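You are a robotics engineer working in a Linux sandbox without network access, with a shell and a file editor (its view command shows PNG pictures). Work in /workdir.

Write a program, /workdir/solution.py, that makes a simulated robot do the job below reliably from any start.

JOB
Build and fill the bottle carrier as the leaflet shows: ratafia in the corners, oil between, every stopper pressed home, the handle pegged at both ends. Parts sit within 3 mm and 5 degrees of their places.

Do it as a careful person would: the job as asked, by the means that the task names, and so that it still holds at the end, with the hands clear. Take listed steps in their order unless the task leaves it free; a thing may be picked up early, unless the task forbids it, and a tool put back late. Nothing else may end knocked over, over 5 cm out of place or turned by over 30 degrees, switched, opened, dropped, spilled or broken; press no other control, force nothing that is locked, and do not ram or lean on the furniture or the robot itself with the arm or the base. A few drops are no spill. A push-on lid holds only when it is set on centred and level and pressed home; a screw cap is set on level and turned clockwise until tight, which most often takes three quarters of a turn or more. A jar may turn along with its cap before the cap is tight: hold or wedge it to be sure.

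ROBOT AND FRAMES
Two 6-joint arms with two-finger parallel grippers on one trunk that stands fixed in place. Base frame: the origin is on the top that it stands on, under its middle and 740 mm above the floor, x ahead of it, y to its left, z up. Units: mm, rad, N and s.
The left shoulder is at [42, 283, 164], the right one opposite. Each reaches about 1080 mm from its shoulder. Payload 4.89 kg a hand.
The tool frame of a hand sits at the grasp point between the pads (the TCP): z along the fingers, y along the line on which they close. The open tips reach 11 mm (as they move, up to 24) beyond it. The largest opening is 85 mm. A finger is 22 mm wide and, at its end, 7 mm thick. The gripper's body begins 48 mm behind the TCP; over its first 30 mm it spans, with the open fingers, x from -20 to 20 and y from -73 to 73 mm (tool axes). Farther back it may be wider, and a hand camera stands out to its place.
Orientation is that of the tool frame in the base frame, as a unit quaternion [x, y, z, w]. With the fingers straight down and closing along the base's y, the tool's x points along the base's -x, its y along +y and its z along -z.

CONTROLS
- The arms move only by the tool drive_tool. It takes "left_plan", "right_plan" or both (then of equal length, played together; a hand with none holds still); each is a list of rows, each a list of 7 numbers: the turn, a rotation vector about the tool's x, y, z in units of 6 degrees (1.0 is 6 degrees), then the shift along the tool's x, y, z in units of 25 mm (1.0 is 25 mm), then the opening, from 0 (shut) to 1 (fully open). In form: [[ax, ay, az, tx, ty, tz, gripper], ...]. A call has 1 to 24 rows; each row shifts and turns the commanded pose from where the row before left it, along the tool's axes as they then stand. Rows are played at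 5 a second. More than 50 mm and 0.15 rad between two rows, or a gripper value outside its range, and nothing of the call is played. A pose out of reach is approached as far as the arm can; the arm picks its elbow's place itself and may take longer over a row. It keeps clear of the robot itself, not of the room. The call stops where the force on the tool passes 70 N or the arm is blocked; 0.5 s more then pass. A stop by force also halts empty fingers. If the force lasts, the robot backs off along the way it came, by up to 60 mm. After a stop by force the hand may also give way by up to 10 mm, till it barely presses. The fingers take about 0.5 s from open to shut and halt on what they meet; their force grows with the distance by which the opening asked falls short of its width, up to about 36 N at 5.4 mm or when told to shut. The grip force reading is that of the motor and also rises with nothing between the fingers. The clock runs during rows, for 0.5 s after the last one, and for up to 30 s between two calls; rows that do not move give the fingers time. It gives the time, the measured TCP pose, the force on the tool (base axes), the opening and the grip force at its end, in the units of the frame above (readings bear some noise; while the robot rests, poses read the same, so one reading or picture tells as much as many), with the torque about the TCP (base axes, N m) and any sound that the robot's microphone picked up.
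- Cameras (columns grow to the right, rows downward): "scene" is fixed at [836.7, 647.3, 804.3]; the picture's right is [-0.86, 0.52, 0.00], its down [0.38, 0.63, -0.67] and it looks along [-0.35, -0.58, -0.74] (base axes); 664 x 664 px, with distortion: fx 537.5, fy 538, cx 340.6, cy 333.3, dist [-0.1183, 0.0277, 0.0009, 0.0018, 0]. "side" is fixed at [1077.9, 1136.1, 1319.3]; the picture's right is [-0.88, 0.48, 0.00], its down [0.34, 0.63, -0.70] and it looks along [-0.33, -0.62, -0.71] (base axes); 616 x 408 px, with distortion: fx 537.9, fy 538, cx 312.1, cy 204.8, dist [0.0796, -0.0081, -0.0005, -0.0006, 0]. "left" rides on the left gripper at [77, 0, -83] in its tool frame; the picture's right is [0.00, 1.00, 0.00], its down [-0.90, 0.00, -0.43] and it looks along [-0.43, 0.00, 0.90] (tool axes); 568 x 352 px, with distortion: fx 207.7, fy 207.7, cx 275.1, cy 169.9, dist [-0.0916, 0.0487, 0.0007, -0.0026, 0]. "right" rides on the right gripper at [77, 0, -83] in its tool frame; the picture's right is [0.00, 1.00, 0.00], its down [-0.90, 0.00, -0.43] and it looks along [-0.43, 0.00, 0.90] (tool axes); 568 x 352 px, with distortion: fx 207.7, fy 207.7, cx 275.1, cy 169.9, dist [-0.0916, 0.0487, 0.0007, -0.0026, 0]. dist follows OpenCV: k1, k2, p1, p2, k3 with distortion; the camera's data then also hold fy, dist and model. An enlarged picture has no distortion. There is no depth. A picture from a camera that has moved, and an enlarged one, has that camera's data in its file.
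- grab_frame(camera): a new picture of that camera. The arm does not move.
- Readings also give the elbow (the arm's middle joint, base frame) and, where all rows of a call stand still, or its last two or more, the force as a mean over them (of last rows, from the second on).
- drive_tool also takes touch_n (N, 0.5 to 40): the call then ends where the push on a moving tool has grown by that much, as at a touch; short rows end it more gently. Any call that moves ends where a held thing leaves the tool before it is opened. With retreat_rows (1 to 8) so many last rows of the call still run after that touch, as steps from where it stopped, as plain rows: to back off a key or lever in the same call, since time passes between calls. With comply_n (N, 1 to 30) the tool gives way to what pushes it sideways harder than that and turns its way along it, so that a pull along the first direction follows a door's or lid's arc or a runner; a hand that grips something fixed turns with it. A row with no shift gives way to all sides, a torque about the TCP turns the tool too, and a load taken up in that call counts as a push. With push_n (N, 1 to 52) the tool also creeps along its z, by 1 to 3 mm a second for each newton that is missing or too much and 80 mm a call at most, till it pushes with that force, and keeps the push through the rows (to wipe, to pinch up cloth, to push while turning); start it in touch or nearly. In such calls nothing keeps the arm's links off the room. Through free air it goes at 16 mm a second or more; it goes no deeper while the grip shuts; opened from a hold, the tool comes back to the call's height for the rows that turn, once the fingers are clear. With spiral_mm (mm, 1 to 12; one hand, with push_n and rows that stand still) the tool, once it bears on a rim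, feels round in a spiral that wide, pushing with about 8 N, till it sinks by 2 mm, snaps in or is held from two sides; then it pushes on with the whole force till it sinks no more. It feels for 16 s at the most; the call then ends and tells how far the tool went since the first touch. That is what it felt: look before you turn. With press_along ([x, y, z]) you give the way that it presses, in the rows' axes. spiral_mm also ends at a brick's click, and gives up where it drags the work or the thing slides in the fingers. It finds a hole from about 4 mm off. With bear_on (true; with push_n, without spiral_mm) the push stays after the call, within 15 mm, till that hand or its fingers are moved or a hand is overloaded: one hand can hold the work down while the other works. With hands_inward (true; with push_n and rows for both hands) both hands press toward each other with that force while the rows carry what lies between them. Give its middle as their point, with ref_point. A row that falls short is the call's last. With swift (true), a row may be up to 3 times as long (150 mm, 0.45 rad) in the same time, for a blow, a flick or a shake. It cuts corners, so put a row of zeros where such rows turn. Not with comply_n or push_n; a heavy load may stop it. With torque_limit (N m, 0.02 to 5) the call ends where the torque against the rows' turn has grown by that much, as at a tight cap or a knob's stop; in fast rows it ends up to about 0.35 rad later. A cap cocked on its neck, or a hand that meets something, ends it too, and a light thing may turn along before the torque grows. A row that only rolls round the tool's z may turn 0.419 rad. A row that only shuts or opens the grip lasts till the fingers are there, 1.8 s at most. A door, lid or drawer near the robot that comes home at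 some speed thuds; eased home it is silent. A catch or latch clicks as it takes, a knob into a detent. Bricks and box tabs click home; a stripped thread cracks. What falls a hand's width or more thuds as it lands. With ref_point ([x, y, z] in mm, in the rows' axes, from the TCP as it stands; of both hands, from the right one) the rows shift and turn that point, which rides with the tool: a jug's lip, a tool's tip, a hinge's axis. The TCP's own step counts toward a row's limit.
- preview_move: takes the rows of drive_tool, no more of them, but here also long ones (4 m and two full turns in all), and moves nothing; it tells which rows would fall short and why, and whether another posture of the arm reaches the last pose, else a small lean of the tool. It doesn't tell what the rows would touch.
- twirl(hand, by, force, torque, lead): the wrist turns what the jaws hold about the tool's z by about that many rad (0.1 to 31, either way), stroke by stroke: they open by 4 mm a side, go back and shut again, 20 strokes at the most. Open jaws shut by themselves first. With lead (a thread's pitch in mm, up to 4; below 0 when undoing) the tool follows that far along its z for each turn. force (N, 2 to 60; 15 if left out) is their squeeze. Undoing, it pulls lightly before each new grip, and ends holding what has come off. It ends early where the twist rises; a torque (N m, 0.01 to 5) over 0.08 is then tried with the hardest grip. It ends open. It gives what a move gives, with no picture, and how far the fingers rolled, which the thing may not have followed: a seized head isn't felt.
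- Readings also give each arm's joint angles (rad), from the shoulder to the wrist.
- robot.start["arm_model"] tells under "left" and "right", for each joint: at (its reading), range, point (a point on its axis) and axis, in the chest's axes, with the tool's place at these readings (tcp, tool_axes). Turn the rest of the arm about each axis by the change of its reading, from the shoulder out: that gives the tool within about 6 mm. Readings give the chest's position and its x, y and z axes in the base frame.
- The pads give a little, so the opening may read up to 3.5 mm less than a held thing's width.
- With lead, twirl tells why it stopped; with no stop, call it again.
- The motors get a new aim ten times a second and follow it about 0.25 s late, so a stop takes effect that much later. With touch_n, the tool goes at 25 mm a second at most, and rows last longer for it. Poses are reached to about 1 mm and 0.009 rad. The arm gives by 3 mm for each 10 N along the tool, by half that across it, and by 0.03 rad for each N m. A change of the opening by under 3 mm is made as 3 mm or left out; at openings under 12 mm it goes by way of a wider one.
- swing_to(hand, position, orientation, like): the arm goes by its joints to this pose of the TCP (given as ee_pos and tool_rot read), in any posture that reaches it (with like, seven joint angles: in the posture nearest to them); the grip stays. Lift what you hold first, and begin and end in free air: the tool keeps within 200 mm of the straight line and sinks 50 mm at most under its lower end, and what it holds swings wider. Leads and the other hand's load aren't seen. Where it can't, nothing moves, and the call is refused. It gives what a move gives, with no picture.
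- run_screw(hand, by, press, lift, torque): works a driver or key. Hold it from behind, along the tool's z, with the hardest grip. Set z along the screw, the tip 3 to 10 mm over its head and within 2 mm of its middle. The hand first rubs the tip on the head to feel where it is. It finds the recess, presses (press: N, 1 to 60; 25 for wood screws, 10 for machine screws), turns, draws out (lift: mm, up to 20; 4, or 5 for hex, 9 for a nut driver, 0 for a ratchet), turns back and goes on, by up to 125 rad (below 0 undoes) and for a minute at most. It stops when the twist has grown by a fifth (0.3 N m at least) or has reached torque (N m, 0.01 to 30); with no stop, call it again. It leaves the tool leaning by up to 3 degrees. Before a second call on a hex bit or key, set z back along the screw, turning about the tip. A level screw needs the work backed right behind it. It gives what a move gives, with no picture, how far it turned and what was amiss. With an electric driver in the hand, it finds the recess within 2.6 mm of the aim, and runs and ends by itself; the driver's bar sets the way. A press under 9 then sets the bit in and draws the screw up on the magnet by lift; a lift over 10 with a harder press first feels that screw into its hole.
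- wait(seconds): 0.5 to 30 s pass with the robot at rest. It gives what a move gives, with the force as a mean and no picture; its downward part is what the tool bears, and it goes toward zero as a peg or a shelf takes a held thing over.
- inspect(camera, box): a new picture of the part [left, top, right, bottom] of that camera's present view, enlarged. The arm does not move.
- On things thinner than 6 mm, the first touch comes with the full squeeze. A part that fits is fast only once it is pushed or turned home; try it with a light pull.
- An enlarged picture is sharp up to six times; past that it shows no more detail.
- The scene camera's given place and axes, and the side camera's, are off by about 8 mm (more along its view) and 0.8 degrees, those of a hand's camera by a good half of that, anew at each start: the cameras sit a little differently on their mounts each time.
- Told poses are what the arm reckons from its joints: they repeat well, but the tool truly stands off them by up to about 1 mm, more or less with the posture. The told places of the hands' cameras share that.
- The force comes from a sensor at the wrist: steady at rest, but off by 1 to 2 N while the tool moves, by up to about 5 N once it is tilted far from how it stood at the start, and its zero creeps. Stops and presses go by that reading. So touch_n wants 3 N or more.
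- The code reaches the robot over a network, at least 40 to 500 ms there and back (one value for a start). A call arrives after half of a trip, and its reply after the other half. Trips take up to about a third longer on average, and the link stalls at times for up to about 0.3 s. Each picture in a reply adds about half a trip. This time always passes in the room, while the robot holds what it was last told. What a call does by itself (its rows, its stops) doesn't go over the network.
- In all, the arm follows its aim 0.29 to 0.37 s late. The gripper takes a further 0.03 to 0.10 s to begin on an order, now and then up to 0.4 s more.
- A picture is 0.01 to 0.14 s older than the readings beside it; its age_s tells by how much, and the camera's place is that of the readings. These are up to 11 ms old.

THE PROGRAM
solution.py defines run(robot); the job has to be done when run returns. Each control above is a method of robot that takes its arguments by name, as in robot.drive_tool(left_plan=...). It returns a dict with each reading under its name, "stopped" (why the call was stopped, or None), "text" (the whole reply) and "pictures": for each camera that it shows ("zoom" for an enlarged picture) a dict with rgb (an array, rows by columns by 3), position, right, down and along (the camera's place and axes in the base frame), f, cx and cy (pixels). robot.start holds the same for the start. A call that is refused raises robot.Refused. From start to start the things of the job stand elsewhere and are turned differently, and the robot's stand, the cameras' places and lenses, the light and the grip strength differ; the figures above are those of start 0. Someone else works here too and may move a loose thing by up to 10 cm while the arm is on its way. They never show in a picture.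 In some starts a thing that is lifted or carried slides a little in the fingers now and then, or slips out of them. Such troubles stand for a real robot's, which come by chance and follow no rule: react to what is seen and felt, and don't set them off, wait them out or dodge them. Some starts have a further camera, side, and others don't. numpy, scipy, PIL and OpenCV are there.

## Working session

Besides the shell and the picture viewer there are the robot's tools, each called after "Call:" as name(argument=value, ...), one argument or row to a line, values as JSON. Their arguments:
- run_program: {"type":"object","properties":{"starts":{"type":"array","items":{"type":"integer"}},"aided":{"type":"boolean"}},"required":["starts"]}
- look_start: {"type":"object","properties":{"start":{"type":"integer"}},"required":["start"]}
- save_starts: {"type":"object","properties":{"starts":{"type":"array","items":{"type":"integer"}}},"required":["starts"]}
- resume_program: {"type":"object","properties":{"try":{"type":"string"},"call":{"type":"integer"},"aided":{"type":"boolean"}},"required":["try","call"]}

Start 0 reads:
t: 0.0
left_ee_pos: [410.6, 237.8, 344.9]
left_tool_rot: [0.0, 1.0, 0.0, 0.0]
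left_force: [0.0, 0.0, 0.0]
left_torque: [0.0, 0.0, 0.0]
left_width: 85.3
left_grasp_force: 0.1
left_joint angles: [0.133, -0.286, 0.0, 1.819, 1.532, 1.571, 0.133]
left_elbow: [-60.0, 429.1, 571.9]
right_ee_pos: [653.2, -281.7, 271.8]
right_tool_rot: [0.0, 1.0, 0.0, 0.0]
right_force: [0.0, 0.0, 0.0]
right_torque: [0.0, 0.0, 0.0]
right_width: 85.3
right_grasp_force: 0.0
right_joint angles: [0.007, 0.255, 0.0, 1.473, 1.728, 1.571, 0.007]
right_elbow: [167.0, -412.1, 575.1]
chest position: [0.1, 0.1, 164.0]
chest axes: [[1.0, 0.0, 0.0], [0.0, 1.0, 0.0], [0.0, 0.0, 1.0]]
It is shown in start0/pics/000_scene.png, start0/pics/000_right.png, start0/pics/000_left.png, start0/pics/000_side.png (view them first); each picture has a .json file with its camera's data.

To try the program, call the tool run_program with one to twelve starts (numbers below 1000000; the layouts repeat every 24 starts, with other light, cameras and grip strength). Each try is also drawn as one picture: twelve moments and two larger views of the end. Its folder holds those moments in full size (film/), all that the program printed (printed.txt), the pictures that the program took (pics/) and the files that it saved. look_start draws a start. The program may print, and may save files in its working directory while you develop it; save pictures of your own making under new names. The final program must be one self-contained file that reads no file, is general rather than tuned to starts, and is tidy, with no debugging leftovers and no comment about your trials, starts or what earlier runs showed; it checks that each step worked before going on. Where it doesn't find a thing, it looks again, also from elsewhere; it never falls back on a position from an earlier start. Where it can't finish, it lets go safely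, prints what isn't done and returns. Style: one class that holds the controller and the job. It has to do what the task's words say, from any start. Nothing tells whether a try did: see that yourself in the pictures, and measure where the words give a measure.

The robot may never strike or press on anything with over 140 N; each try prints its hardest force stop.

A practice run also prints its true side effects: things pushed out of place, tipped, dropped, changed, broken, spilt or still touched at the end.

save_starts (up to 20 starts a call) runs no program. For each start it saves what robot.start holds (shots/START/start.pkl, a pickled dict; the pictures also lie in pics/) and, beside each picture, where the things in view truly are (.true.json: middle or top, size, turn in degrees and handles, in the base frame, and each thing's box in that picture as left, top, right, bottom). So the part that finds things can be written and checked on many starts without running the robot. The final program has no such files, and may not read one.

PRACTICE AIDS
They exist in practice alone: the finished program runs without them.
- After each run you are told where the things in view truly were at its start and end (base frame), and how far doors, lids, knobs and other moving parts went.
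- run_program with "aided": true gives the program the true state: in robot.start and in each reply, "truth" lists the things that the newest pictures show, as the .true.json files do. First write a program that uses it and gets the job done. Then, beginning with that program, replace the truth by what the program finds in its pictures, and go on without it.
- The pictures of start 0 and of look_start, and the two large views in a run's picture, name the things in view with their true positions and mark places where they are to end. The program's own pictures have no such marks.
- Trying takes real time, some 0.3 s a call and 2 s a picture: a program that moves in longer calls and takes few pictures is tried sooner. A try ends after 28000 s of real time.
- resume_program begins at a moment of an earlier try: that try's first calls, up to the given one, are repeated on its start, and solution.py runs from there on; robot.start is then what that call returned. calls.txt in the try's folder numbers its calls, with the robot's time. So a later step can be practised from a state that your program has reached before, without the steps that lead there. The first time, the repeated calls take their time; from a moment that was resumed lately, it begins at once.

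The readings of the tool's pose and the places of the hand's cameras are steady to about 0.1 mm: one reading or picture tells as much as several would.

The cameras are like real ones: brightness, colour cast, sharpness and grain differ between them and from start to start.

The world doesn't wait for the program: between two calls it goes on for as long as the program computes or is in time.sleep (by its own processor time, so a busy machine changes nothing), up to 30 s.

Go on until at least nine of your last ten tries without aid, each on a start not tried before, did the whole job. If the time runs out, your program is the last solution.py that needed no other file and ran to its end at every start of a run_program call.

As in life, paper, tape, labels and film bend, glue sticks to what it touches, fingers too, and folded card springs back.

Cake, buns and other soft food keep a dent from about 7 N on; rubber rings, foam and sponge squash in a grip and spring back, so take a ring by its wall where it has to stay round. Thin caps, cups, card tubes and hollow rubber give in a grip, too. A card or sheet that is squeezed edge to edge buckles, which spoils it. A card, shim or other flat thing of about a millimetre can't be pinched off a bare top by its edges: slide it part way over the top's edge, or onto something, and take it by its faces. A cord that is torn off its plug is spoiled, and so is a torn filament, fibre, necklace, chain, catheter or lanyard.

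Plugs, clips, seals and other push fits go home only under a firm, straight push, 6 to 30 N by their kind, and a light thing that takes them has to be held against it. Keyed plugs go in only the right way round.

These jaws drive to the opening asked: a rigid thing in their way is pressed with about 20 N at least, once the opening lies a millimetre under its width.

```bash
cd /workdir; ls -laR . | head -50; nproc; free -g; python3 -c "import cv2, numpy, scipy; print(cv2.__version__, numpy.__version__, scipy.__version__)"; cat start0/pics/*.json
```

```text
.:
total 16
drwxr-xr-x  4 agent agent 4096 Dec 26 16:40 .
drwxr-xr-x 22 root  root  4096 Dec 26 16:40 ..
drwxr-xr-x  2 agent agent 4096 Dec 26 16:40 pics
drwxr-xr-x  3 agent agent 4096 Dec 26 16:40 start0

./pics:
total 8
drwxr-xr-x 2 agent agent 4096 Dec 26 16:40 .
drwxr-xr-x 4 agent agent 4096 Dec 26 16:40 ..

./start0:
total 12
drwxr-xr-x 3 agent agent 4096 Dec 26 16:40 .
drwxr-xr-x 4 agent agent 4096 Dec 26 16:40 ..
drwxr-xr-x 2 agent agent 4096 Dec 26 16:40 pics

./start0/pics:
total 1432
drwxr-xr-x 2 agent agent   4096 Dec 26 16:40 .
drwxr-xr-x 3 agent agent   4096 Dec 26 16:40 ..
-rw-r--r-- 1 agent agent    271 Jan  1  1970 000_left.json
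-rw-r--r-- 1 agent agent 262625 Jan  1  1970 000_left.png
-rw-r--r-- 1 agent agent    267 Jan  1  1970 000_right.json
-rw-r--r-- 1 agent agent 264633 Jan  1  1970 000_right.png
-rw-r--r-- 1 agent agent    273 Jan  1  1970 000_scene.json
-rw-r--r-- 1 agent agent 587460 Jan  1  1970 000_scene.png
-rw-r--r-- 1 agent agent    277 Jan  1  1970 000_side.json
-rw-r--r-- 1 agent agent 316419 Jan  1  1970 000_side.png
2
               total        used        free      shared  buff/cache   available
Mem:               3           0           3           0           0           3
Swap:              0           0           0
4.12.0 2.3.5 1.16.1
{"position": [333.6, 238.2, 428.0], "right": [-0.0015, 1.0, 0.0017], "down": [0.9028, 0.0006, 0.4301], "along": [0.4301, 0.0022, -0.9028], "f": 207.7, "cx": 275.1, "cy": 169.9, "fy": 207.7, "dist": [-0.0916, 0.0487, 0.0007, -0.0026, 0], "model": "radial", "age_s": 0.055}{"position": [576.7, -281.7, 355.6], "right": [-0.002, 1.0, 0.0021], "down": [0.9028, 0.0009, 0.43], "along": [0.43, 0.0028, -0.9028], "f": 207.7, "cx": 275.1, "cy": 169.9, "fy": 207.7, "dist": [-0.0916, 0.0487, 0.0007, -0.0026, 0], "model": "radial", "age_s": 0.019}{"position": [836.7, 647.3, 804.3], "right": [-0.8565, 0.5161, 0.0], "down": [0.3821, 0.6342, -0.6722], "along": [-0.3469, -0.5758, -0.7404], "f": 537.5, "cx": 340.6, "cy": 333.3, "fy": 538.0, "dist": [-0.1183, 0.0277, 0.0009, 0.0018, 0], "model": "radial", "age_s": 0.089}{"position": [1077.9, 1136.1, 1319.3], "right": [-0.8799, 0.4752, 0.0], "down": [0.339, 0.6279, -0.7006], "along": [-0.3329, -0.6165, -0.7136], "f": 537.9, "cx": 312.1, "cy": 204.8, "fy": 538.0, "dist": [0.0796, -0.0081, -0.0005, -0.0006, 0], "model": "radial", "age_s": 0.069}
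```

View /workdir/start0/pics/000_scene.png

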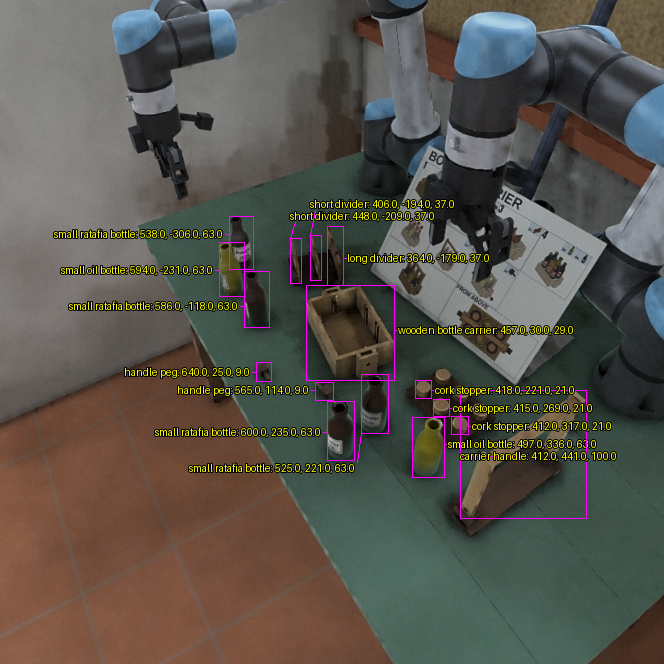

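View /workdir/start0/pics/000_right.png

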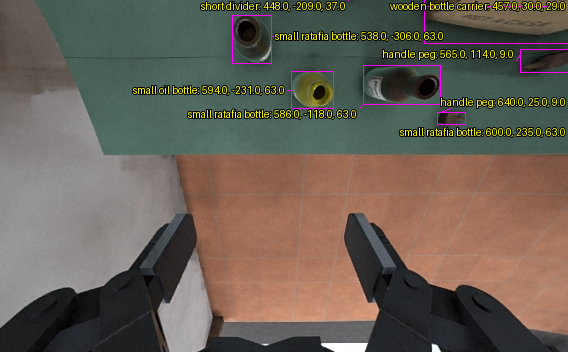

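View /workdir/start0/pics/000_left.png

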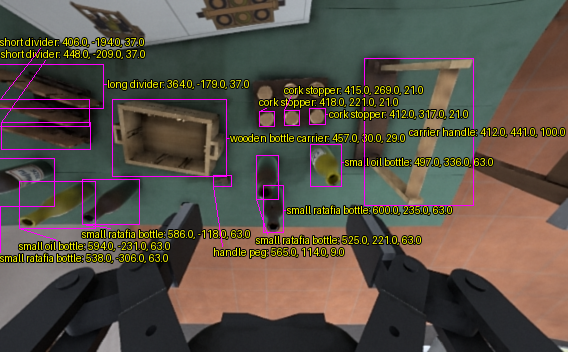

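View /workdir/start0/pics/000_side.png

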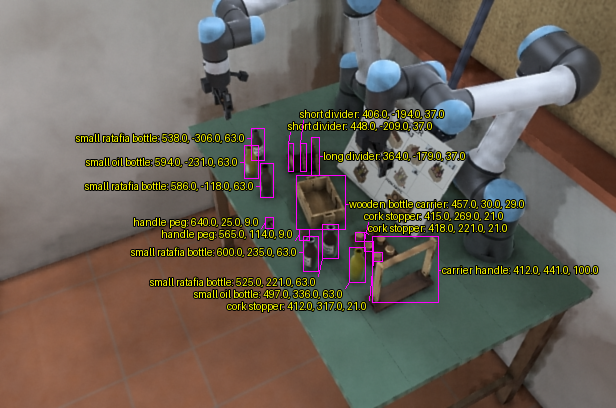

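Call:
save_starts(
  starts=[0,1,2,3,4,5,6,7,8,9,10,11,12,13,14,15,16,17,18,19],
)

```text
shots/0: start.pkl, pics/000_scene.true.json, pics/000_right.true.json, pics/000_left.true.json, pics/000_side.true.json
shots/1: start.pkl, pics/000_scene.true.json, pics/000_right.true.json, pics/000_left.true.json, pics/000_side.true.json
shots/2: start.pkl, pics/000_scene.true.json, pics/000_right.true.json, pics/000_left.true.json, pics/000_side.true.json
shots/3: start.pkl, pics/000_scene.true.json, pics/000_right.true.json, pics/000_left.true.json, pics/000_side.true.json
shots/4: start.pkl, pics/000_scene.true.json, pics/000_right.true.json, pics/000_left.true.json, pics/000_side.true.json
shots/5: start.pkl, pics/000_scene.true.json, pics/000_right.true.json, pics/000_left.true.json, pics/000_side.true.json
shots/6: start.pkl, pics/000_scene.true.json, pics/000_right.true.json, pics/000_left.true.json, pics/000_side.true.json
shots/7: start.pkl, pics/000_scene.true.json, pics/000_right.true.json, pics/000_left.true.json, pics/000_side.true.json
shots/8: start.pkl, pics/000_scene.true.json, pics/000_right.true.json, pics/000_left.true.json, pics/000_side.true.json
shots/9: start.pkl, pics/000_scene.true.json, pics/000_right.true.json, pics/000_left.true.json, pics/000_side.true.json
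shots/10: start.pkl, pics/000_scene.true.json, pics/000_right.true.json, pics/000_left.true.json, pics/000_side.true.json
shots/11: start.pkl, pics/000_scene.true.json, pics/000_right.true.json, pics/000_left.true.json, pics/000_side.true.json
shots/12: start.pkl, pics/000_scene.true.json, pics/000_right.true.json, pics/000_left.true.json, pics/000_side.true.json
shots/13: start.pkl, pics/000_scene.true.json, pics/000_right.true.json, pics/000_left.true.json, pics/000_side.true.json
shots/14: start.pkl, pics/000_scene.true.json, pics/000_right.true.json, pics/000_left.true.json, pics/000_side.true.json
shots/15: start.pkl, pics/000_scene.true.json, pics/000_right.true.json, pics/000_left.true.json, pics/000_side.true.json
shots/16: start.pkl, pics/000_scene.true.json, pics/000_right.true.json, pics/000_left.true.json, pics/000_side.true.json
shots/17: start.pkl, pics/000_scene.true.json, pics/000_right.true.json, pics/000_left.true.json, pics/000_side.true.json
shots/18: start.pkl, pics/000_scene.true.json, pics/000_right.true.json, pics/000_left.true.json, pics/000_side.true.json
shots/19: start.pkl, pics/000_scene.true.json, pics/000_right.true.json, pics/000_left.true.json, pics/000_side.true.json
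```

Call:
save_starts(
  starts=[20,21,22,23],
)

```text
shots/20: start.pkl, pics/000_scene.true.json, pics/000_right.true.json, pics/000_left.true.json, pics/000_side.true.json
shots/21: start.pkl, pics/000_scene.true.json, pics/000_right.true.json, pics/000_left.true.json, pics/000_side.true.json
shots/22: start.pkl, pics/000_scene.true.json, pics/000_right.true.json, pics/000_left.true.json, pics/000_side.true.json
shots/23: start.pkl, pics/000_scene.true.json, pics/000_right.true.json, pics/000_left.true.json, pics/000_side.true.json
```

```bash
cd /workdir; ls shots/0/pics; cat shots/0/pics/000_scene.true.json; python3 -c "
import pickle
d=pickle.load(open('shots/0/start.pkl','rb'))
for k,v in d.items():
    if k=='pictures':
        for c,p in v.items(): print(c,{a:(b.shape if a=='rgb' else b) for a,b in p.items()})
    else: print(k,repr(v))
"
```

```text
000_left.json
000_left.png
000_left.true.json
000_right.json
000_right.png
000_right.true.json
000_scene.json
000_scene.png
000_scene.true.json
000_side.json
000_side.png
000_side.true.json
{"time_s": 0.0, "things": [{"name": "wooden bottle carrier", "centre": [457.0, 30.0, 29.0], "size": [200.0, 117.0, 58.0], "yaw": 80.0, "tilt": 0, "foot_top_z": [0.0, 58.0], "box": [306, 285, 394, 380]}, {"name": "long divider", "centre": [364.0, -179.0, 37.0], "size": [153.0, 5.0, 50.0], "yaw": 71.0, "tilt": 0, "foot_top_z": [12.0, 62.0], "box": [327, 226, 343, 285]}, {"name": "short divider", "centre": [448.0, -209.0, 37.0], "size": [100.0, 5.0, 50.0], "yaw": 71.0, "tilt": 0, "foot_top_z": [12.0, 62.0], "box": [290, 238, 301, 283]}, {"name": "short divider", "centre": [406.0, -194.0, 37.0], "size": [100.0, 5.0, 50.0], "yaw": 71.0, "tilt": 0, "foot_top_z": [12.0, 62.0], "box": [310, 235, 321, 280]}, {"name": "small ratafia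 bottle", "centre": [586.0, -118.0, 63.0], "size": [44.0, 44.0, 125.0], "yaw": 41.0, "tilt": 0, "foot_top_z": [0.0, 125.0], "box": [244, 271, 269, 327]}, {"name": "small oil bottle", "centre": [594.0, -231.0, 63.0], "size": [44.0, 44.0, 125.0], "yaw": 72.0, "tilt": 0, "foot_top_z": [0.0, 125.0], "box": [219, 242, 244, 296]}, {"name": "small ratafia bottle", "centre": [538.0, -306.0, 63.0], "size": [44.0, 44.0, 125.0], "yaw": 177.0, "tilt": 0, "foot_top_z": [0.0, 125.0], "box": [229, 216, 253, 269]}, {"name": "small ratafia bottle", "centre": [525.0, 221.0, 63.0], "size": [44.0, 44.0, 125.0], "yaw": 115.0, "tilt": 0, "foot_top_z": [0.0, 125.0], "box": [361, 374, 388, 433]}, {"name": "small oil bottle", "centre": [497.0, 336.0, 63.0], "size": [44.0, 44.0, 125.0], "yaw": -22.0, "tilt": 0, "foot_top_z": [0.0, 125.0], "box": [412, 417, 444, 477]}, {"name": "small ratafia bottle", "centre": [600.0, 235.0, 63.0], "size": [44.0, 44.0, 125.0], "yaw": 90.0, "tilt": 0, "foot_top_z": [0.0, 125.0], "box": [327, 401, 354, 460]}, {"name": "carrier handle", "centre": [412.0, 441.0, 100.0], "size": [187.0, 22.0, 175.0], "yaw": -178.0, "tilt": 0, "foot_top_z": [12.0, 187.0], "box": [460, 390, 586, 518]}, {"name": "handle peg", "centre": [640.0, 25.0, 9.0], "size": [39.0, 18.0, 18.0], "yaw": -91.0, "tilt": 0, "foot_top_z": [0.0, 18.0], "box": [256, 362, 271, 381]}, {"name": "handle peg", "centre": [565.0, 114.0, 9.0], "size": [39.0, 18.0, 18.0], "yaw": 103.0, "tilt": 0, "foot_top_z": [0.0, 18.0], "box": [315, 382, 333, 400]}, {"name": "cork stopper", "centre": [418.0, 221.0, 21.0], "size": [27.0, 27.0, 29.0], "yaw": 94.0, "tilt": 0, "foot_top_z": [6.0, 35.0], "box": [415, 380, 431, 398]}, {"name": "cork stopper", "centre": [415.0, 269.0, 21.0], "size": [27.0, 27.0, 29.0], "yaw": 94.0, "tilt":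 0, "foot_top_z": [6.0, 35.0], "box": [433, 399, 449, 416]}, {"name": "cork stopper", "centre": [412.0, 317.0, 21.0], "size": [27.0, 27.0, 29.0], "yaw": 94.0, "tilt": 0, "foot_top_z": [6.0, 35.0], "box": [451, 416, 468, 434]}]}stopped None
text 't: 0.0\nleft_ee_pos: [410.6, 237.8, 344.9]\nleft_tool_rot: [0.0, 1.0, 0.0, 0.0]\nleft_force: [0.0, 0.0, 0.0]\nleft_torque: [0.0, 0.0, 0.0]\nleft_width: 85.3\nleft_grasp_force: 0.1\nleft_joint angles: [0.133, -0.286, 0.0, 1.819, 1.532, 1.571, 0.133]\nleft_elbow: [-60.0, 429.1, 571.9]\nright_ee_pos: [653.2, -281.7, 271.8]\nright_tool_rot: [0.0, 1.0, 0.0, 0.0]\nright_force: [0.0, 0.0, 0.0]\nright_torque: [0.0, 0.0, 0.0]\nright_width: 85.3\nright_grasp_force: 0.0\nright_joint angles: [0.007, 0.255, 0.0, 1.473, 1.728, 1.571, 0.007]\nright_elbow: [167.0, -412.1, 575.1]\nchest position: [0.1, 0.1, 164.0]\nchest axes: [[1.0, 0.0, 0.0], [0.0, 1.0, 0.0], [0.0, 0.0, 1.0]]'
t 0.0
left_ee_pos [410.6, 237.8, 344.9]
left_tool_rot [0.0, 1.0, 0.0, 0.0]
left_force [0.0, 0.0, 0.0]
left_torque [0.0, 0.0, 0.0]
left_width 85.3
left_grasp_force 0.1
left_joint angles [0.133, -0.286, 0.0, 1.819, 1.532, 1.571, 0.133]
left_elbow [-60.0, 429.1, 571.9]
right_ee_pos [653.2, -281.7, 271.8]
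right_tool_rot [0.0, 1.0, 0.0, 0.0]
right_force [0.0, 0.0, 0.0]
right_torque [0.0, 0.0, 0.0]
right_width 85.3
right_grasp_force 0.0
right_joint angles [0.007, 0.255, 0.0, 1.473, 1.728, 1.571, 0.007]
right_elbow [167.0, -412.1, 575.1]
chest position [0.1, 0.1, 164.0]
chest axes [[1.0, 0.0, 0.0], [0.0, 1.0, 0.0], [0.0, 0.0, 1.0]]
scene {'position': array([836.7, 647.3, 804.3]), 'right': array([-0.8565,  0.5161,  0.    ]), 'down': array([ 0.3821,  0.6342, -0.6722]), 'along': array([-0.3469, -0.5758, -0.7404]), 'f': 537.5, 'cx': 340.6, 'cy': 333.3, 'fy': 538.0, 'dist': array([-0.1183,  0.0277,  0.0009,  0.0018,  0.    ]), 'model': 'radial', 'age_s': 0.089, 'rgb': (664, 664, 3)}
right {'position': array([ 576.7, -281.7,  355.6]), 'right': array([-0.002 ,  1.    ,  0.0021]), 'down': array([9.028e-01, 9.000e-04, 4.300e-01]), 'along': array([ 0.43  ,  0.0028, -0.9028]), 'f': 207.7, 'cx': 275.1, 'cy': 169.9, 'fy': 207.7, 'dist': array([-0.0916,  0.0487,  0.0007, -0.0026,  0.    ]), 'model': 'radial', 'age_s': 0.019, 'rgb': (352, 568, 3)}
left {'position': array([333.6, 238.2, 428. ]), 'right': array([-0.0015,  1.    ,  0.0017]), 'down': array([9.028e-01, 6.000e-04, 4.301e-01]), 'along': array([ 0.4301,  0.0022, -0.9028]), 'f': 207.7, 'cx': 275.1, 'cy': 169.9, 'fy': 207.7, 'dist': array([-0.0916,  0.0487,  0.0007, -0.0026,  0.    ]), 'model': 'radial', 'age_s': 0.055, 'rgb': (352, 568, 3)}
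side {'position': array([1077.9, 1136.1, 1319.3]), 'right': array([-0.8799,  0.4752,  0.    ]), 'down': array([ 0.339 ,  0.6279, -0.7006]), 'along': array([-0.3329, -0.6165, -0.7136]), 'f': 537.9, 'cx': 312.1, 'cy': 204.8, 'fy': 538.0, 'dist': array([ 0.0796, -0.0081, -0.0005, -0.0006,  0.    ]), 'model': 'radial', 'age_s': 0.069, 'rgb': (408, 616, 3)}
arm_model {'left': {'at': [0.13299, -0.28606, 0.0, 1.81793, 1.53188, 1.57045, 0.13265], 'range': [[-2.96706, 2.96706], [-1.65806, 1.95477], [0.0, 0.0], [0.03491, 2.86234], [-1.15192, 4.76475], [-2.96706, 2.96706], [-3.05433, 3.05433]], 'point': [[60.0, 420.0, 0.0], [41.7, 283.2, 0.0], [41.7, 283.2, 0.0], [-59.8, 429.0, 407.8], [328.5, 377.0, 423.0], [311.6, 251.2, 423.0], [410.7, 237.9, 323.0]], 'axis': [[0.0, 0.0, -1.0], [0.1326, 0.9912, 0.0], [0.0, 0.0, 0.0], [0.1326, 0.9912, 0.0], [-0.1326, -0.9912, 0.0], [0.9912, -0.1326, -0.0001], [0.0002, 0.0004, 1.0]], 'slides': [False, False, False, False, False, False, False], 'tcp': [410.7, 237.8, 181.0], 'tool_axes': [[-1.0, 0.0002, 0.0002], [0.0002, 1.0, -0.0004], [-0.0002, -0.0004, -1.0]]}, 'right': {'at': [0.00698, 0.25499, 0.0, 1.47306, 1.72805, 1.5701, 0.00646], 'range': [[-2.96706, 2.96706], [-1.65806, 1.95477], [0.0, 0.0], [0.03491, 2.86234], [-1.15192, 4.76475], [-2.96706, 2.96706], [-3.05433, 3.05433]], 'point': [[60.0, -420.0, 0.0], [59.0, -282.0, 0.0], [59.0, -282.0, 0.0], [167.2, -412.3, 411.3], [554.3, -409.6, 349.9], [553.4, -282.6, 349.9], [653.4, -281.8, 249.9]], 'axis': [[0.0, 0.0, 1.0], [-0.0069, 1.0, 0.0], [0.0, 0.0, 0.0], [-0.0069, 1.0, 0.0], [0.0069, -1.0, 0.0], [-1.0, -0.0069, 0.0001], [-0.0001, 0.0006, -1.0]], 'slides': [False, False, False, False, False, False, False], 'tcp': [653.4, -281.7, 107.8], 'tool_axes': [[-1.0, -0.0005, 0.0001], [-0.0005, 1.0, 0.0006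], [-0.0001, 0.0006, -1.0]]}}
```

```bash
cd /workdir; cat > /tmp/a.py <<'E'
import json,glob,pickle
for s in range(24):
    d=pickle.load(open(f'shots/{s}/start.pkl','rb'))
    th={}
    for f in glob.glob(f'shots/{s}/pics/*.true.json'):
        for t in json.load(open(f))['things']:
            th[(t['name'],tuple(t['centre']))]=t
    print('START',s,list(d['pictures']),d['left_ee_pos'],d['right_ee_pos'],d['left_tool_rot'],d['right_tool_rot'],d['chest position'], d['arm_model']['left']['point'][0],d['arm_model']['right']['point'][0])
    print('   scene',d['pictures']['scene']['position'],d['pictures']['scene']['rgb'].shape,d['pictures']['scene']['f'], d['pictures']['left']['rgb'].shape, d['pictures']['left']['f'])
    for k in sorted(th):
        t=th[k]
        print('    ',t['name'],t['centre'],t['size'],t['yaw'],t['tilt'],t['foot_top_z'], [x for x in t if x not in('name','centre','size','yaw','tilt','foot_top_z','box')])
E
python3 /tmp/a.py | head -220
```

```text
START 0 ['scene', 'right', 'left', 'side'] [410.6, 237.8, 344.9] [653.2, -281.7, 271.8] [0.0, 1.0, 0.0, 0.0] [0.0, 1.0, 0.0, 0.0] [0.1, 0.1, 164.0] [60.0, 420.0, 0.0] [60.0, -420.0, 0.0]
   scene [836.7 647.3 804.3] (664, 664, 3) 537.5 (352, 568, 3) 207.7
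     carrier handle [412.0, 441.0, 100.0] [187.0, 22.0, 175.0] -178.0 0 [12.0, 187.0] []
     cork stopper [412.0, 317.0, 21.0] [27.0, 27.0, 29.0] 94.0 0 [6.0, 35.0] []
     cork stopper [415.0, 269.0, 21.0] [27.0, 27.0, 29.0] 94.0 0 [6.0, 35.0] []
     cork stopper [418.0, 221.0, 21.0] [27.0, 27.0, 29.0] 94.0 0 [6.0, 35.0] []
     handle peg [565.0, 114.0, 9.0] [39.0, 18.0, 18.0] 103.0 0 [0.0, 18.0] []
     handle peg [640.0, 25.0, 9.0] [39.0, 18.0, 18.0] -91.0 0 [0.0, 18.0] []
     long divider [364.0, -179.0, 37.0] [153.0, 5.0, 50.0] 71.0 0 [12.0, 62.0] []
     short divider [406.0, -194.0, 37.0] [100.0, 5.0, 50.0] 71.0 0 [12.0, 62.0] []
     short divider [448.0, -209.0, 37.0] [100.0, 5.0, 50.0] 71.0 0 [12.0, 62.0] []
     small oil bottle [497.0, 336.0, 63.0] [44.0, 44.0, 125.0] -22.0 0 [0.0, 125.0] []
     small oil bottle [594.0, -231.0, 63.0] [44.0, 44.0, 125.0] 72.0 0 [0.0, 125.0] []
     small ratafia bottle [525.0, 221.0, 63.0] [44.0, 44.0, 125.0] 115.0 0 [0.0, 125.0] []
     small ratafia bottle [538.0, -306.0, 63.0] [44.0, 44.0, 125.0] 177.0 0 [0.0, 125.0] []
     small ratafia bottle [586.0, -118.0, 63.0] [44.0, 44.0, 125.0] 41.0 0 [0.0, 125.0] []
     small ratafia bottle [600.0, 235.0, 63.0] [44.0, 44.0, 125.0] 90.0 0 [0.0, 125.0] []
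     wooden bottle carrier [457.0, 30.0, 29.0] [200.0, 117.0, 58.0] 80.0 0 [0.0, 58.0] []
START 1 ['scene', 'right', 'left', 'side'] [600.3, 336.9, 259.4] [514.9, -222.6, 303.7] [0.001, 1.0, 0.001, 0.0] [0.001, 1.0, 0.0, 0.0] [0.1, 0.0, 164.0] [60.0, 420.0, 0.0] [60.0, -420.0, 0.0]
   scene [1078.1  480.7  709. ] (664, 664, 3) 614.7 (352, 568, 3) 207.7
     carrier handle [474.0, 356.0, 100.0] [187.0, 22.0, 175.0] -173.0 0 [12.0, 187.0] []
     cork stopper [438.0, 167.0, 21.0] [27.0, 27.0, 29.0] 101.0 0 [6.0, 35.0] []
     cork stopper [447.0, 120.0, 21.0] [27.0, 27.0, 29.0] 101.0 0 [6.0, 35.0] []
     cork stopper [457.0, 73.0, 21.0] [27.0, 27.0, 29.0] 101.0 0 [6.0, 35.0] []
     handle peg [612.0, 77.0, 9.0] [39.0, 18.0, 18.0] 55.0 0 [0.0, 18.0] []
     handle peg [665.0, -59.0, 9.0] [39.0, 18.0, 18.0] -60.0 0 [0.0, 18.0] []
     long divider [383.0, -306.0, 37.0] [153.0, 5.0, 50.0] 73.0 0 [12.0, 62.0] []
     short divider [426.0, -319.0, 37.0] [100.0, 5.0, 50.0] 73.0 0 [12.0, 62.0] []
     short divider [469.0, -332.0, 37.0] [100.0, 5.0, 50.0] 73.0 0 [12.0, 62.0] []
     small oil bottle [542.0, -291.0, 63.0] [44.0, 44.0, 125.0] 114.0 0 [0.0, 125.0] []
     small oil bottle [554.0, 233.0, 63.0] [44.0, 44.0, 125.0] 118.0 0 [0.0, 125.0] []
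     small ratafia bottle [419.0, -180.0, 63.0] [44.0, 44.0, 125.0] 90.0 0 [0.0, 125.0] []
     small ratafia bottle [527.0, 74.0, 63.0] [44.0, 44.0, 125.0] 106.0 0 [0.0, 125.0] []
     small ratafia bottle [541.0, -382.0, 63.0] [44.0, 44.0, 125.0] -135.0 0 [0.0, 125.0] []
     small ratafia bottle [627.0, 144.0, 63.0] [44.0, 44.0, 125.0] 111.0 0 [0.0, 125.0] []
     wooden bottle carrier [416.0, -70.0, 29.0] [200.0, 117.0, 58.0] 6.0 0 [0.0, 58.0] []
START 2 ['scene', 'right', 'left', 'side'] [529.0, 184.9, 318.3] [500.3, -253.1, 336.8] [0.001, 1.0, 0.0, 0.0] [0.0, 1.0, 0.0, 0.001] [0.1, 0.1, 163.8] [60.0, 420.0, 0.0] [60.0, -420.0, 0.0]
   scene [1092.7 -683.6 1174.6] (664, 664, 3) 799.3 (352, 568, 3) 207.7
     carrier handle [453.0, 279.0, 100.0] [187.0, 22.0, 175.0] 177.0 0 [12.0, 187.0] []
     cork stopper [391.0, 64.0, 21.0] [27.0, 27.0, 29.0] 63.0 0 [6.0, 35.0] []
     cork stopper [413.0, 107.0, 21.0] [27.0, 27.0, 29.0] 63.0 0 [6.0, 35.0] []
     cork stopper [435.0, 149.0, 21.0] [27.0, 27.0, 29.0] 63.0 0 [6.0, 35.0] []
     handle peg [602.0, -78.0, 9.0] [39.0, 18.0, 18.0] 116.0 0 [0.0, 18.0] []
     handle peg [663.0, -65.0, 9.0] [39.0, 18.0, 18.0] 99.0 0 [0.0, 18.0] []
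     long divider [356.0, -345.0, 37.0] [153.0, 5.0, 50.0] 96.0 0 [12.0, 62.0] []
     short divider [401.0, -340.0, 37.0] [100.0, 5.0, 50.0] 96.0 0 [12.0, 62.0] []
     short divider [446.0, -335.0, 37.0] [100.0, 5.0, 50.0] 96.0 0 [12.0, 62.0] []
     small oil bottle [507.0, 157.0, 63.0] [44.0, 44.0, 125.0] 111.0 0 [0.0, 125.0] []
     small oil bottle [590.0, -350.0, 63.0] [44.0, 44.0, 125.0] 50.0 0 [0.0, 125.0] []
     small ratafia bottle [407.0, -476.0, 63.0] [44.0, 44.0, 125.0] 111.0 0 [0.0, 125.0] []
     small ratafia bottle [513.0, -247.0, 63.0] [44.0, 44.0, 125.0] 60.0 0 [0.0, 125.0] []
     small ratafia bottle [529.0, 58.0, 63.0] [44.0, 44.0, 125.0] 81.0 0 [0.0, 125.0] []
     small ratafia bottle [591.0, 167.0, 63.0] [44.0, 44.0, 125.0] 111.0 0 [0.0, 125.0] []
     wooden bottle carrier [448.0, -91.0, 29.0] [200.0, 117.0, 58.0] -141.0 0 [0.0, 58.0] []
START 3 ['scene', 'right', 'left', 'side'] [614.3, 403.1, 318.7] [556.3, -75.2, 330.6] [0.0, 1.0, 0.0, 0.0] [0.0, 1.0, 0.0, 0.0] [0.0, 0.1, 164.0] [60.0, 420.0, 0.0] [60.0, -420.0, 0.0]
   scene [ 999.5 -494.9  686.4] (664, 664, 3) 606.5 (352, 568, 3) 207.7
     carrier handle [464.0, 475.0, 100.0] [187.0, 22.0, 175.0] 178.0 0 [12.0, 187.0] []
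     cork stopper [368.0, 191.0, 21.0] [27.0, 27.0, 29.0] 75.0 0 [6.0, 35.0] []
     cork stopper [381.0, 237.0, 21.0] [27.0, 27.0, 29.0] 75.0 0 [6.0, 35.0] []
     cork stopper [393.0, 284.0, 21.0] [27.0, 27.0, 29.0] 75.0 0 [6.0, 35.0] []
     handle peg [559.0, 111.0, 9.0] [39.0, 18.0, 18.0] -84.0 0 [0.0, 18.0] []
     handle peg [615.0, 45.0, 9.0] [39.0, 18.0, 18.0] -90.0 0 [0.0, 18.0] []
     long divider [365.0, -185.0, 37.0] [153.0, 5.0, 50.0] 83.0 0 [12.0, 62.0] []
     short divider [410.0, -190.0, 37.0] [100.0, 5.0, 50.0] 83.0 0 [12.0, 62.0] []
     short divider [454.0, -196.0, 37.0] [100.0, 5.0, 50.0] 83.0 0 [12.0, 62.0] []
     small oil bottle [480.0, 348.0, 63.0] [44.0, 44.0, 125.0] 89.0 0 [0.0, 125.0] []
     small oil bottle [519.0, -201.0, 63.0] [44.0, 44.0, 125.0] 101.0 0 [0.0, 125.0] []
     small ratafia bottle [498.0, 220.0, 63.0] [44.0, 44.0, 125.0] 105.0 0 [0.0, 125.0] []
     small ratafia bottle [532.0, -291.0, 63.0] [44.0, 44.0, 125.0] 94.0 0 [0.0, 125.0] []
     small ratafia bottle [584.0, -93.0, 63.0] [44.0, 44.0, 125.0] -86.0 0 [0.0, 125.0] []
     small ratafia bottle [611.0, 246.0, 63.0] [44.0, 44.0, 125.0] 83.0 0 [0.0, 125.0] []
     wooden bottle carrier [438.0, 37.0, 29.0] [200.0, 117.0, 58.0] 93.0 0 [0.0, 58.0] []
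START 4 ['scene', 'right', 'left', 'side'] [678.9, 260.5, 259.3] [523.4, -202.1, 318.5] [0.0, 1.0, 0.0, 0.0] [0.0, 1.0, 0.001, 0.001] [-0.1, 0.2, 164.0] [60.0, 420.0, 0.0] [60.0, -420.0, 0.0]
   scene [ 854.4 -602.9  820.2] (664, 664, 3) 623.9 (352, 568, 3) 207.7
     carrier handle [420.0, 365.0, 100.0] [187.0, 22.0, 175.0] 177.0 0 [12.0, 187.0] []
     cork stopper [426.0, 149.0, 21.0] [27.0, 27.0, 29.0] 87.0 0 [6.0, 35.0] []
     cork stopper [428.0, 197.0, 21.0] [27.0, 27.0, 29.0] 87.0 0 [6.0, 35.0] []
     cork stopper [430.0, 245.0, 21.0] [27.0, 27.0, 29.0] 87.0 0 [6.0, 35.0] []
     handle peg [580.0, 28.0, 9.0] [39.0, 18.0, 18.0] 73.0 0 [0.0, 18.0] []
     handle peg [589.0, -133.0, 9.0] [39.0, 18.0, 18.0] 46.0 0 [0.0, 18.0] []
     long divider [309.0, -321.0, 37.0] [153.0, 5.0, 50.0] 116.0 0 [12.0, 62.0] []
     short divider [350.0, -302.0, 37.0] [100.0, 5.0, 50.0] 116.0 0 [12.0, 62.0] []
     short divider [390.0, -282.0, 37.0] [100.0, 5.0, 50.0] 116.0 0 [12.0, 62.0] []
     small oil bottle [533.0, 245.0, 63.0] [44.0, 44.0, 125.0] 113.0 0 [0.0, 125.0] []
     small oil bottle [603.0, -295.0, 63.0] [44.0, 44.0, 125.0] 52.0 0 [0.0, 125.0] []
     small ratafia bottle [503.0, 125.0, 63.0] [44.0, 44.0, 125.0] 126.0 0 [0.0, 125.0] []
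     small ratafia bottle [556.0, -406.0, 63.0] [44.0, 44.0, 125.0] 77.0 0 [0.0, 125.0] []
     small ratafia bottle [568.0, -223.0, 63.0] [44.0, 44.0, 125.0] 97.0 0 [0.0, 125.0] []
     small ratafia bottle [598.0, 119.0, 63.0] [44.0, 44.0, 125.0] 35.0 0 [0.0, 125.0] []
     wooden bottle carrier [435.0, -54.0, 29.0] [200.0, 117.0, 58.0] 67.0 0 [0.0, 58.0] []
START 5 ['scene', 'right', 'left', 'side'] [627.2, 379.2, 299.2] [519.8, -211.0, 336.4] [0.0, 1.0, 0.0, 0.001] [0.001, 1.0, 0.0, 0.0] [-0.0, 0.0, 163.9] [60.0, 420.0, 0.0] [60.0, -420.0, 0.0]
   scene [1197.5 -699.3 1003.2] (664, 664, 3) 804.3 (352, 568, 3) 207.7
     carrier handle [501.0, 368.0, 100.0] [187.0, 22.0, 175.0] 161.0 0 [12.0, 187.0] []
     cork stopper [409.0, 259.0, 21.0] [27.0, 27.0, 29.0] 95.0 0 [6.0, 35.0] []
     cork stopper [413.0, 211.0, 21.0] [27.0, 27.0, 29.0] 95.0 0 [6.0, 35.0] []
     cork stopper [417.0, 163.0, 21.0] [27.0, 27.0, 29.0] 95.0 0 [6.0, 35.0] []
     handle peg [587.0, 54.0, 9.0] [39.0, 18.0, 18.0] 91.0 0 [0.0, 18.0] []
     handle peg [609.0, -90.0, 9.0] [39.0, 18.0, 18.0] 12.0 0 [0.0, 18.0] []
     long divider [364.0, -240.0, 37.0] [153.0, 5.0, 50.0] 91.0 0 [12.0, 62.0] []
     short divider [409.0, -239.0, 37.0] [100.0, 5.0, 50.0] 91.0 0 [12.0, 62.0] []
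     short divider [454.0, -239.0, 37.0] [100.0, 5.0, 50.0] 91.0 0 [12.0, 62.0] []
     small oil bottle [501.0, 216.0, 63.0] [44.0, 44.0, 125.0] 111.0 0 [0.0, 125.0] []
     small oil bottle [518.0, -236.0, 63.0] [44.0, 44.0, 125.0] 138.0 0 [0.0, 125.0] []
     small ratafia bottle [599.0, -197.0, 63.0] [44.0, 44.0, 125.0] 90.0 0 [0.0, 125.0] []
     small ratafia bottle [608.0, -404.0, 63.0] [44.0, 44.0, 125.0] 49.0 0 [0.0, 125.0] []
     small ratafia bottle [613.0, 175.0, 63.0] [44.0, 44.0, 125.0] 101.0 0 [0.0, 125.0] []
     small ratafia bottle [654.0, 1.0, 63.0] [44.0, 44.0, 125.0] -142.0 0 [0.0, 125.0] []
     wooden bottle carrier [466.0, -29.0, 29.0] [200.0, 117.0, 58.0] 92.0 0 [0.0, 58.0] []
START 6 ['scene', 'right', 'left', 'side'] [617.1, 264.9, 265.3] [599.5, -253.6, 279.6] [0.0, 1.0, 0.0, 0.0] [0.0, 1.0, 0.0, 0.0] [-0.1, -0.1, 163.9] [60.0, 420.0, 0.0] [60.0, -420.0, 0.0]
   scene [ 919.6 -418.5  881.1] (664, 664, 3) 643.7 (352, 568, 3) 207.7
     carrier handle [417.0, 363.0, 100.0] [187.0, 22.0, 175.0] 153.0 0 [12.0, 187.0] []
     cork stopper [453.0, 114.0, 21.0] [27.0, 27.0, 29.0] 90.0 0 [6.0, 35.0] []
     cork stopper [453.0, 162.0, 21.0] [27.0, 27.0, 29.0] 90.0 0 [6.0, 35.0] []
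     cork stopper [453.0, 210.0, 21.0] [27.0, 27.0, 29.0] 90.0 0 [6.0, 35.0] []
     handle peg [571.0, -12.0, 9.0] [39.0, 18.0, 18.0] 100.0 0 [0.0, 18.0] []
     handle peg [637.0, -195.0, 9.0] [39.0, 18.0, 18.0] 63.0 0 [0.0, 18.0] []
     long divider [342.0, -251.0, 37.0] [153.0, 5.0, 50.0] 74.0 0 [12.0, 62.0] []
     short divider [385.0, -263.0, 37.0] [100.0, 5.0, 50.0] 74.0 0 [12.0, 62.0] []
     short divider [428.0, -276.0, 37.0] [100.0, 5.0, 50.0] 74.0 0 [12.0, 62.0] []
     small oil bottle [522.0, 168.0, 63.0] [44.0, 44.0, 125.0] 113.0 0 [0.0, 125.0] []
     small oil bottle [620.0, -279.0, 63.0] [44.0, 44.0, 125.0] -124.0 0 [0.0, 125.0] []
     small ratafia bottle [521.0, 97.0, 63.0] [44.0, 44.0, 125.0] 96.0 0 [0.0, 125.0] []
     small ratafia bottle [531.0, -207.0, 63.0] [44.0, 44.0, 125.0] -62.0 0 [0.0, 125.0] []
     small ratafia bottle [566.0, -366.0, 63.0] [44.0, 44.0, 125.0] 73.0 0 [0.0, 125.0] []
     small ratafia bottle [612.0, 108.0, 63.0] [44.0, 44.0, 125.0] 138.0 0 [0.0, 125.0] []
     wooden bottle carrier [473.0, -54.0, 29.0] [200.0, 117.0, 58.0] 87.0 0 [0.0, 58.0] []
START 7 ['scene', 'right', 'left', 'side'] [514.1, 223.6, 325.8] [596.7, -174.0, 279.0] [0.002, 1.0, -0.001, 0.0] [0.0, 1.0, 0.0, 0.0] [-0.0, -0.1, 164.1] [60.0, 420.0, 0.0] [60.0, -420.0, 0.0]
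   scene [1015.5  494.   782.1] (664, 664, 3) 578.1 (352, 568, 3) 207.7
     carrier handle [509.0, 379.0, 100.0] [187.0, 22.0, 175.0] 146.0 0 [12.0, 187.0] []
     cork stopper [333.0, 155.0, 21.0] [27.0, 27.0, 29.0] 81.0 0 [6.0, 35.0] []
     cork stopper [341.0, 202.0, 21.0] [27.0, 27.0, 29.0] 81.0 0 [6.0, 35.0] []
     cork stopper [348.0, 249.0, 21.0] [27.0, 27.0, 29.0] 81.0 0 [6.0, 35.0] []
     handle peg [520.0, -87.0, 9.0] [39.0, 18.0, 18.0] -76.0 0 [0.0, 18.0] []
     handle peg [605.0, -6.0, 9.0] [39.0, 18.0, 18.0] 115.0 0 [0.0, 18.0] []
     long divider [317.0, -179.0, 37.0] [153.0, 5.0, 50.0] 82.0 0 [12.0, 62.0] []
     short divider [361.0, -186.0, 37.0] [100.0, 5.0, 50.0] 82.0 0 [12.0, 62.0] []
     short divider [406.0, -193.0, 37.0] [100.0, 5.0, 50.0] 82.0 0 [12.0, 62.0] []
     small oil bottle [465.0, 250.0, 63.0] [44.0, 44.0, 125.0] 109.0 0 [0.0, 125.0] []
     small oil bottle [517.0, -265.0, 63.0] [44.0, 44.0, 125.0] -166.0 0 [0.0, 125.0] []
     small ratafia bottle [399.0, -360.0, 63.0] [44.0, 44.0, 125.0] 88.0 0 [0.0, 125.0] []
     small ratafia bottle [452.0, 177.0, 63.0] [44.0, 44.0, 125.0] 106.0 0 [0.0, 125.0] []
     small ratafia bottle [491.0, -163.0, 63.0] [44.0, 44.0, 125.0] 72.0 0 [0.0, 125.0] []
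     small ratafia bottle [599.0, 193.0, 63.0] [44.0, 44.0, 125.0] 91.0 0 [0.0, 125.0] []
     wooden bottle carrier [420.0, 2.0, 29.0] [200.0, 117.0, 58.0] 88.0 0 [0.0, 58.0] []
START 8 ['scene', 'right', 'left', 'side'] [502.5, 249.8, 346.4] [551.6, -101.4, 325.0] [0.0, 1.0, 0.0, 0.0] [0.0, 1.0, 0.0, 0.0] [0.1, 0.1, 163.8] [60.0, 420.0, 0.0] [60.0, -420.0, 0.0]
   scene [996.  624.7 730.5] (664, 664, 3) 523.7 (352, 568, 3) 207.7
     carrier handle [462.0, 415.0, 100.0] [187.0, 22.0, 175.0] 164.0 0 [12.0, 187.0] []
     cork stopper [405.0, 207.0, 21.0] [27.0, 27.0, 29.0] 84.0 0 [6.0, 35.0] []
     cork stopper [410.0, 255.0, 21.0] [27.0, 27.0, 29.0] 84.0 0 [6.0, 35.0] []
     cork stopper [416.0, 303.0, 21.0] [27.0, 27.0, 29.0] 84.0 0 [6.0, 35.0] []
     handle peg [618.0, -54.0, 9.0] [39.0, 18.0, 18.0] -53.0 0 [0.0, 18.0] []
     handle peg [639.0, 65.0, 9.0] [39.0, 18.0, 18.0] 84.0 0 [0.0, 18.0] []
     long divider [351.0, -234.0, 37.0] [153.0, 5.0, 50.0] 96.0 0 [12.0, 62.0] []
     short divider [396.0, -229.0, 37.0] [100.0, 5.0, 50.0] 96.0 0 [12.0, 62.0] []
     short divider [441.0, -225.0, 37.0] [100.0, 5.0, 50.0] 96.0 0 [12.0, 62.0] []
     small oil bottle [585.0, 280.0, 63.0] [44.0, 44.0, 125.0] 102.0 0 [0.0, 125.0] []
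     small oil bottle [646.0, -185.0, 63.0] [44.0, 44.0, 125.0] 84.0 0 [0.0, 125.0] []
     small ratafia bottle [482.0, 246.0, 63.0] [44.0, 44.0, 125.0] 89.0 0 [0.0, 125.0] []
     small ratafia bottle [493.0, 178.0, 63.0] [44.0, 44.0, 125.0] 104.0 0 [0.0, 125.0] []
     small ratafia bottle [568.0, -325.0, 63.0] [44.0, 44.0, 125.0] 122.0 0 [0.0, 125.0] []
     small ratafia bottle [573.0, -170.0, 63.0] [44.0, 44.0, 125.0] -22.0 0 [0.0, 125.0] []
     wooden bottle carrier [483.0, -8.0, 29.0] [200.0, 117.0, 58.0] 73.0 0 [0.0, 58.0] []
START 9 ['scene', 'right', 'left', 'side'] [552.8, 330.4, 282.2] [521.5, -207.0, 336.6] [0.0, 1.0, 0.0, -0.001] [0.0, 1.0, 0.0, 0.0] [-0.0, 0.2, 163.8] [60.0, 420.0, 0.0] [60.0, -420.0, 0.0]
   scene [1038.2  532.4  768.6] (664, 664, 3) 541.0 (352, 568, 3) 207.7
     carrier handle [429.0, 368.0, 100.0] [187.0, 22.0, 175.0] -175.0 0 [12.0, 187.0] []
     cork stopper [404.0, 140.0, 21.0] [27.0, 27.0, 29.0] 86.0 0 [6.0, 35.0] []
     cork stopper [407.0, 188.0, 21.0] [27.0, 27.0, 29.0] 86.0 0 [6.0, 35.0] []
     cork stopper [410.0, 235.0, 21.0] [27.0, 27.0, 29.0] 86.0 0 [6.0, 35.0] []
     handle peg [618.0, 45.0, 9.0] [39.0, 18.0, 18.0] 106.0 0 [0.0, 18.0] []
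     handle peg [656.0, -30.0, 9.0] [39.0, 18.0, 18.0] -124.0 0 [0.0, 18.0] []
     long divider [391.0, -261.0, 37.0] [153.0, 5.0, 50.0] 98.0 0 [12.0, 62.0] []
     short divider [436.0, -255.0, 37.0] [100.0, 5.0, 50.0] 98.0 0 [12.0, 62.0] []
     short divider [480.0, -248.0, 37.0] [100.0, 5.0, 50.0] 98.0 0 [12.0, 62.0] []
     small oil bottle [587.0, 241.0, 63.0] [44.0, 44.0, 125.0] -145.0 0 [0.0, 125.0] []
     small oil bottle [612.0, -281.0, 63.0] [44.0, 44.0, 125.0] 76.0 0 [0.0, 125.0] []
     small ratafia bottle [475.0, 249.0, 63.0] [44.0, 44.0, 125.0] 93.0 0 [0.0, 125.0] []
     small ratafia bottle [494.0, 105.0, 63.0] [44.0, 44.0, 125.0] -11.0 0 [0.0, 125.0] []
     small ratafia bottle [572.0, -212.0, 63.0] [44.0, 44.0, 125.0] 102.0 0 [0.0, 125.0] []
     small ratafia bottle [593.0, -378.0, 63.0] [44.0, 44.0, 125.0] 117.0 0 [0.0, 125.0] []
     wooden bottle carrier [430.0, -53.0, 29.0] [200.0, 117.0, 58.0] 80.0 0 [0.0, 58.0] []
START 10 ['scene', 'right', 'left', 'side'] [571.8, 325.5, 305.0] [653.2, -281.7, 272.1] [0.0, 1.0, 0.001, 0.0] [0.0, 1.0, 0.0, 0.0] [-0.1, 0.1, 164.0] [60.0, 420.0, 0.0] [60.0, -420.0, 0.0]
   scene [1215.8  763.   911.5] (664, 664, 3) 746.8 (352, 568, 3) 207.7
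     carrier handle [328.0, 324.0, 100.0] [187.0, 22.0, 175.0] 180.0 5 [12.0, 188.0] []
     cork stopper [401.0, 152.0, 21.0] [27.0, 27.0, 29.0] 89.0 0 [6.0, 35.0] []
     cork stopper [402.0, 200.0, 21.0] [27.0, 27.0, 29.0] 89.0 0 [6.0, 35.0] []
     cork stopper [403.0, 248.0, 21.0] [27.0, 27.0, 29.0] 89.0 0 [6.0, 35.0] []
     handle peg [587.0, 134.0, 9.0] [39.0, 18.0, 18.0] 86.0 0 [0.0, 18.0] []
     handle peg [628.0, 18.0, 9.0] [39.0, 18.0, 18.0] -164.0 0 [0.0, 18.0] []
     long divider [347.0, -217.0, 37.0] [153.0, 5.0, 50.0] 89.0 0 [12.0, 62.0] []
     short divider [392.0, -218.0, 37.0] [100.0, 5.0, 50.0] 89.0 0 [12.0, 62.0] []
     short divider [437.0, -219.0, 37.0] [100.0, 5.0, 50.0] 89.0 0 [12.0, 62.0] []
     small oil bottle [593.0, 279.0, 63.0] [44.0, 44.0, 125.0] 89.0 0 [0.0, 125.0] []
     small oil bottle [624.0, -162.0, 63.0] [44.0, 44.0, 125.0] 106.0 0 [0.0, 125.0] []
     small ratafia bottle [428.0, -335.0, 63.0] [44.0, 44.0, 125.0] -20.0 0 [0.0, 125.0] []
     small ratafia bottle [493.0, 284.0, 63.0] [44.0, 44.0, 125.0] 109.0 0 [0.0, 125.0] []
     small ratafia bottle [497.0, 165.0, 63.0] [44.0, 44.0, 125.0] 83.0 0 [0.0, 125.0] []
     small ratafia bottle [531.0, -161.0, 63.0] [44.0, 44.0, 125.0] 68.0 0 [0.0, 125.0] []
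     wooden bottle carrier [469.0, -5.0, 29.0] [200.0, 117.0, 58.0] 87.0 0 [0.0, 58.0] []
START 11 ['scene', 'right', 'left', 'side'] [545.5, 256.3, 268.2] [532.7, -173.8, 271.4] [0.0, 1.0, 0.0, 0.0] [-0.001, 1.0, 0.0, 0.001] [0.0, 0.0, 163.9] [60.0, 420.0, 0.0] [60.0, -420.0, 0.0]
   scene [-19.7 126.8 895.5] (664, 664, 3) 577.6 (352, 568, 3) 207.7
     carrier handle [365.0, 389.0, 100.0] [187.0, 22.0, 175.0] -178.0 0 [12.0, 187.0] []
     cork stopper [404.0, 218.0, 21.0] [27.0, 27.0, 29.0] 91.0 0 [6.0, 35.0] []
     cork stopper [405.0, 170.0, 21.0] [27.0, 27.0, 29.0] 91.0 0 [6.0, 35.0] []
     cork stopper [406.0, 122.0, 21.0] [27.0, 27.0, 29.0] 91.0 0 [6.0, 35.0] []
     handle peg [651.0, 71.0, 9.0] [39.0, 18.0, 18.0] 58.0 0 [0.0, 18.0] []
     handle peg [658.0, -28.0, 9.0] [39.0, 18.0, 18.0] -65.0 0 [0.0, 18.0] []
     long divider [349.0, -270.0, 37.0] [153.0, 5.0, 50.0] 94.0 0 [12.0, 62.0] []
     short divider [394.0, -267.0, 37.0] [100.0, 5.0, 50.0] 94.0 0 [12.0, 62.0] []
     short divider [438.0, -265.0, 37.0] [100.0, 5.0, 50.0] 94.0 0 [12.0, 62.0] []
     small oil bottle [512.0, 220.0, 63.0] [44.0, 44.0, 125.0] -154.0 0 [0.0, 125.0] []
     small oil bottle [609.0, -248.0, 63.0] [44.0, 44.0, 125.0] 61.0 0 [0.0, 125.0] []
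     small ratafia bottle [501.0, -334.0, 63.0] [44.0, 44.0, 125.0] 118.0 0 [0.0, 125.0] []
     small ratafia bottle [528.0, 144.0, 63.0] [44.0, 44.0, 125.0] 92.0 0 [0.0, 125.0] []
     small ratafia bottle [620.0, 152.0, 63.0] [44.0, 44.0, 125.0] -106.0 0 [0.0, 125.0] []
     small ratafia bottle [645.0, -99.0, 63.0] [44.0, 44.0, 125.0] 99.0 0 [0.0, 125.0] []
     wooden bottle carrier [432.0, -25.0, 29.0] [200.0, 117.0, 58.0] 93.0 0 [0.0, 58.0] []
START 12 ['scene', 'right', 'left', 'side'] [533.6, 423.9, 289.3] [557.0, -69.6, 330.4] [0.0, 1.0, 0.0, 0.0] [0.0, 1.0, 0.0, 0.001] [0.1, 0.1, 164.1] [60.0, 420.0, 0.0] [60.0, -420.0, 0.0]
   scene [ 867.  -599.9  703. ] (664, 664, 3) 622.6 (352, 568, 3) 207.7
     carrier handle [419.0, 441.0, 100.0] [187.0, 22.0, 175.0] -168.0 0 [12.0, 187.0] []
     cork stopper [380.0, 198.0, 21.0] [27.0, 27.0, 29.0] 89.0 0 [6.0, 35.0] []Traceback (most recent call last):
  File "/tmp/a.py", line 12, in <module>
    print('    ',t['name'],t['centre'],t['size'],t['yaw'],t['tilt'],t['foot_top_z'], [x for x in t if x not in('name','centre','size','yaw','tilt','foot_top_z','box')])
    ~~~~~^^^^^^^^^^^^^^^^^^^^^^^^^^^^^^^^^^^^^^^^^^^^^^^^^^^^^^^^^^^^^^^^^^^^^^^^^^^^^^^^^^^^^^^^^^^^^^^^^^^^^^^^^^^^^^^^^^^^^^^^^^^^^^^^^^^^^^^^^^^^^^^^^^^^^^^^^^^^^^^
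BrokenPipeError: [Errno 32] Broken pipe
```

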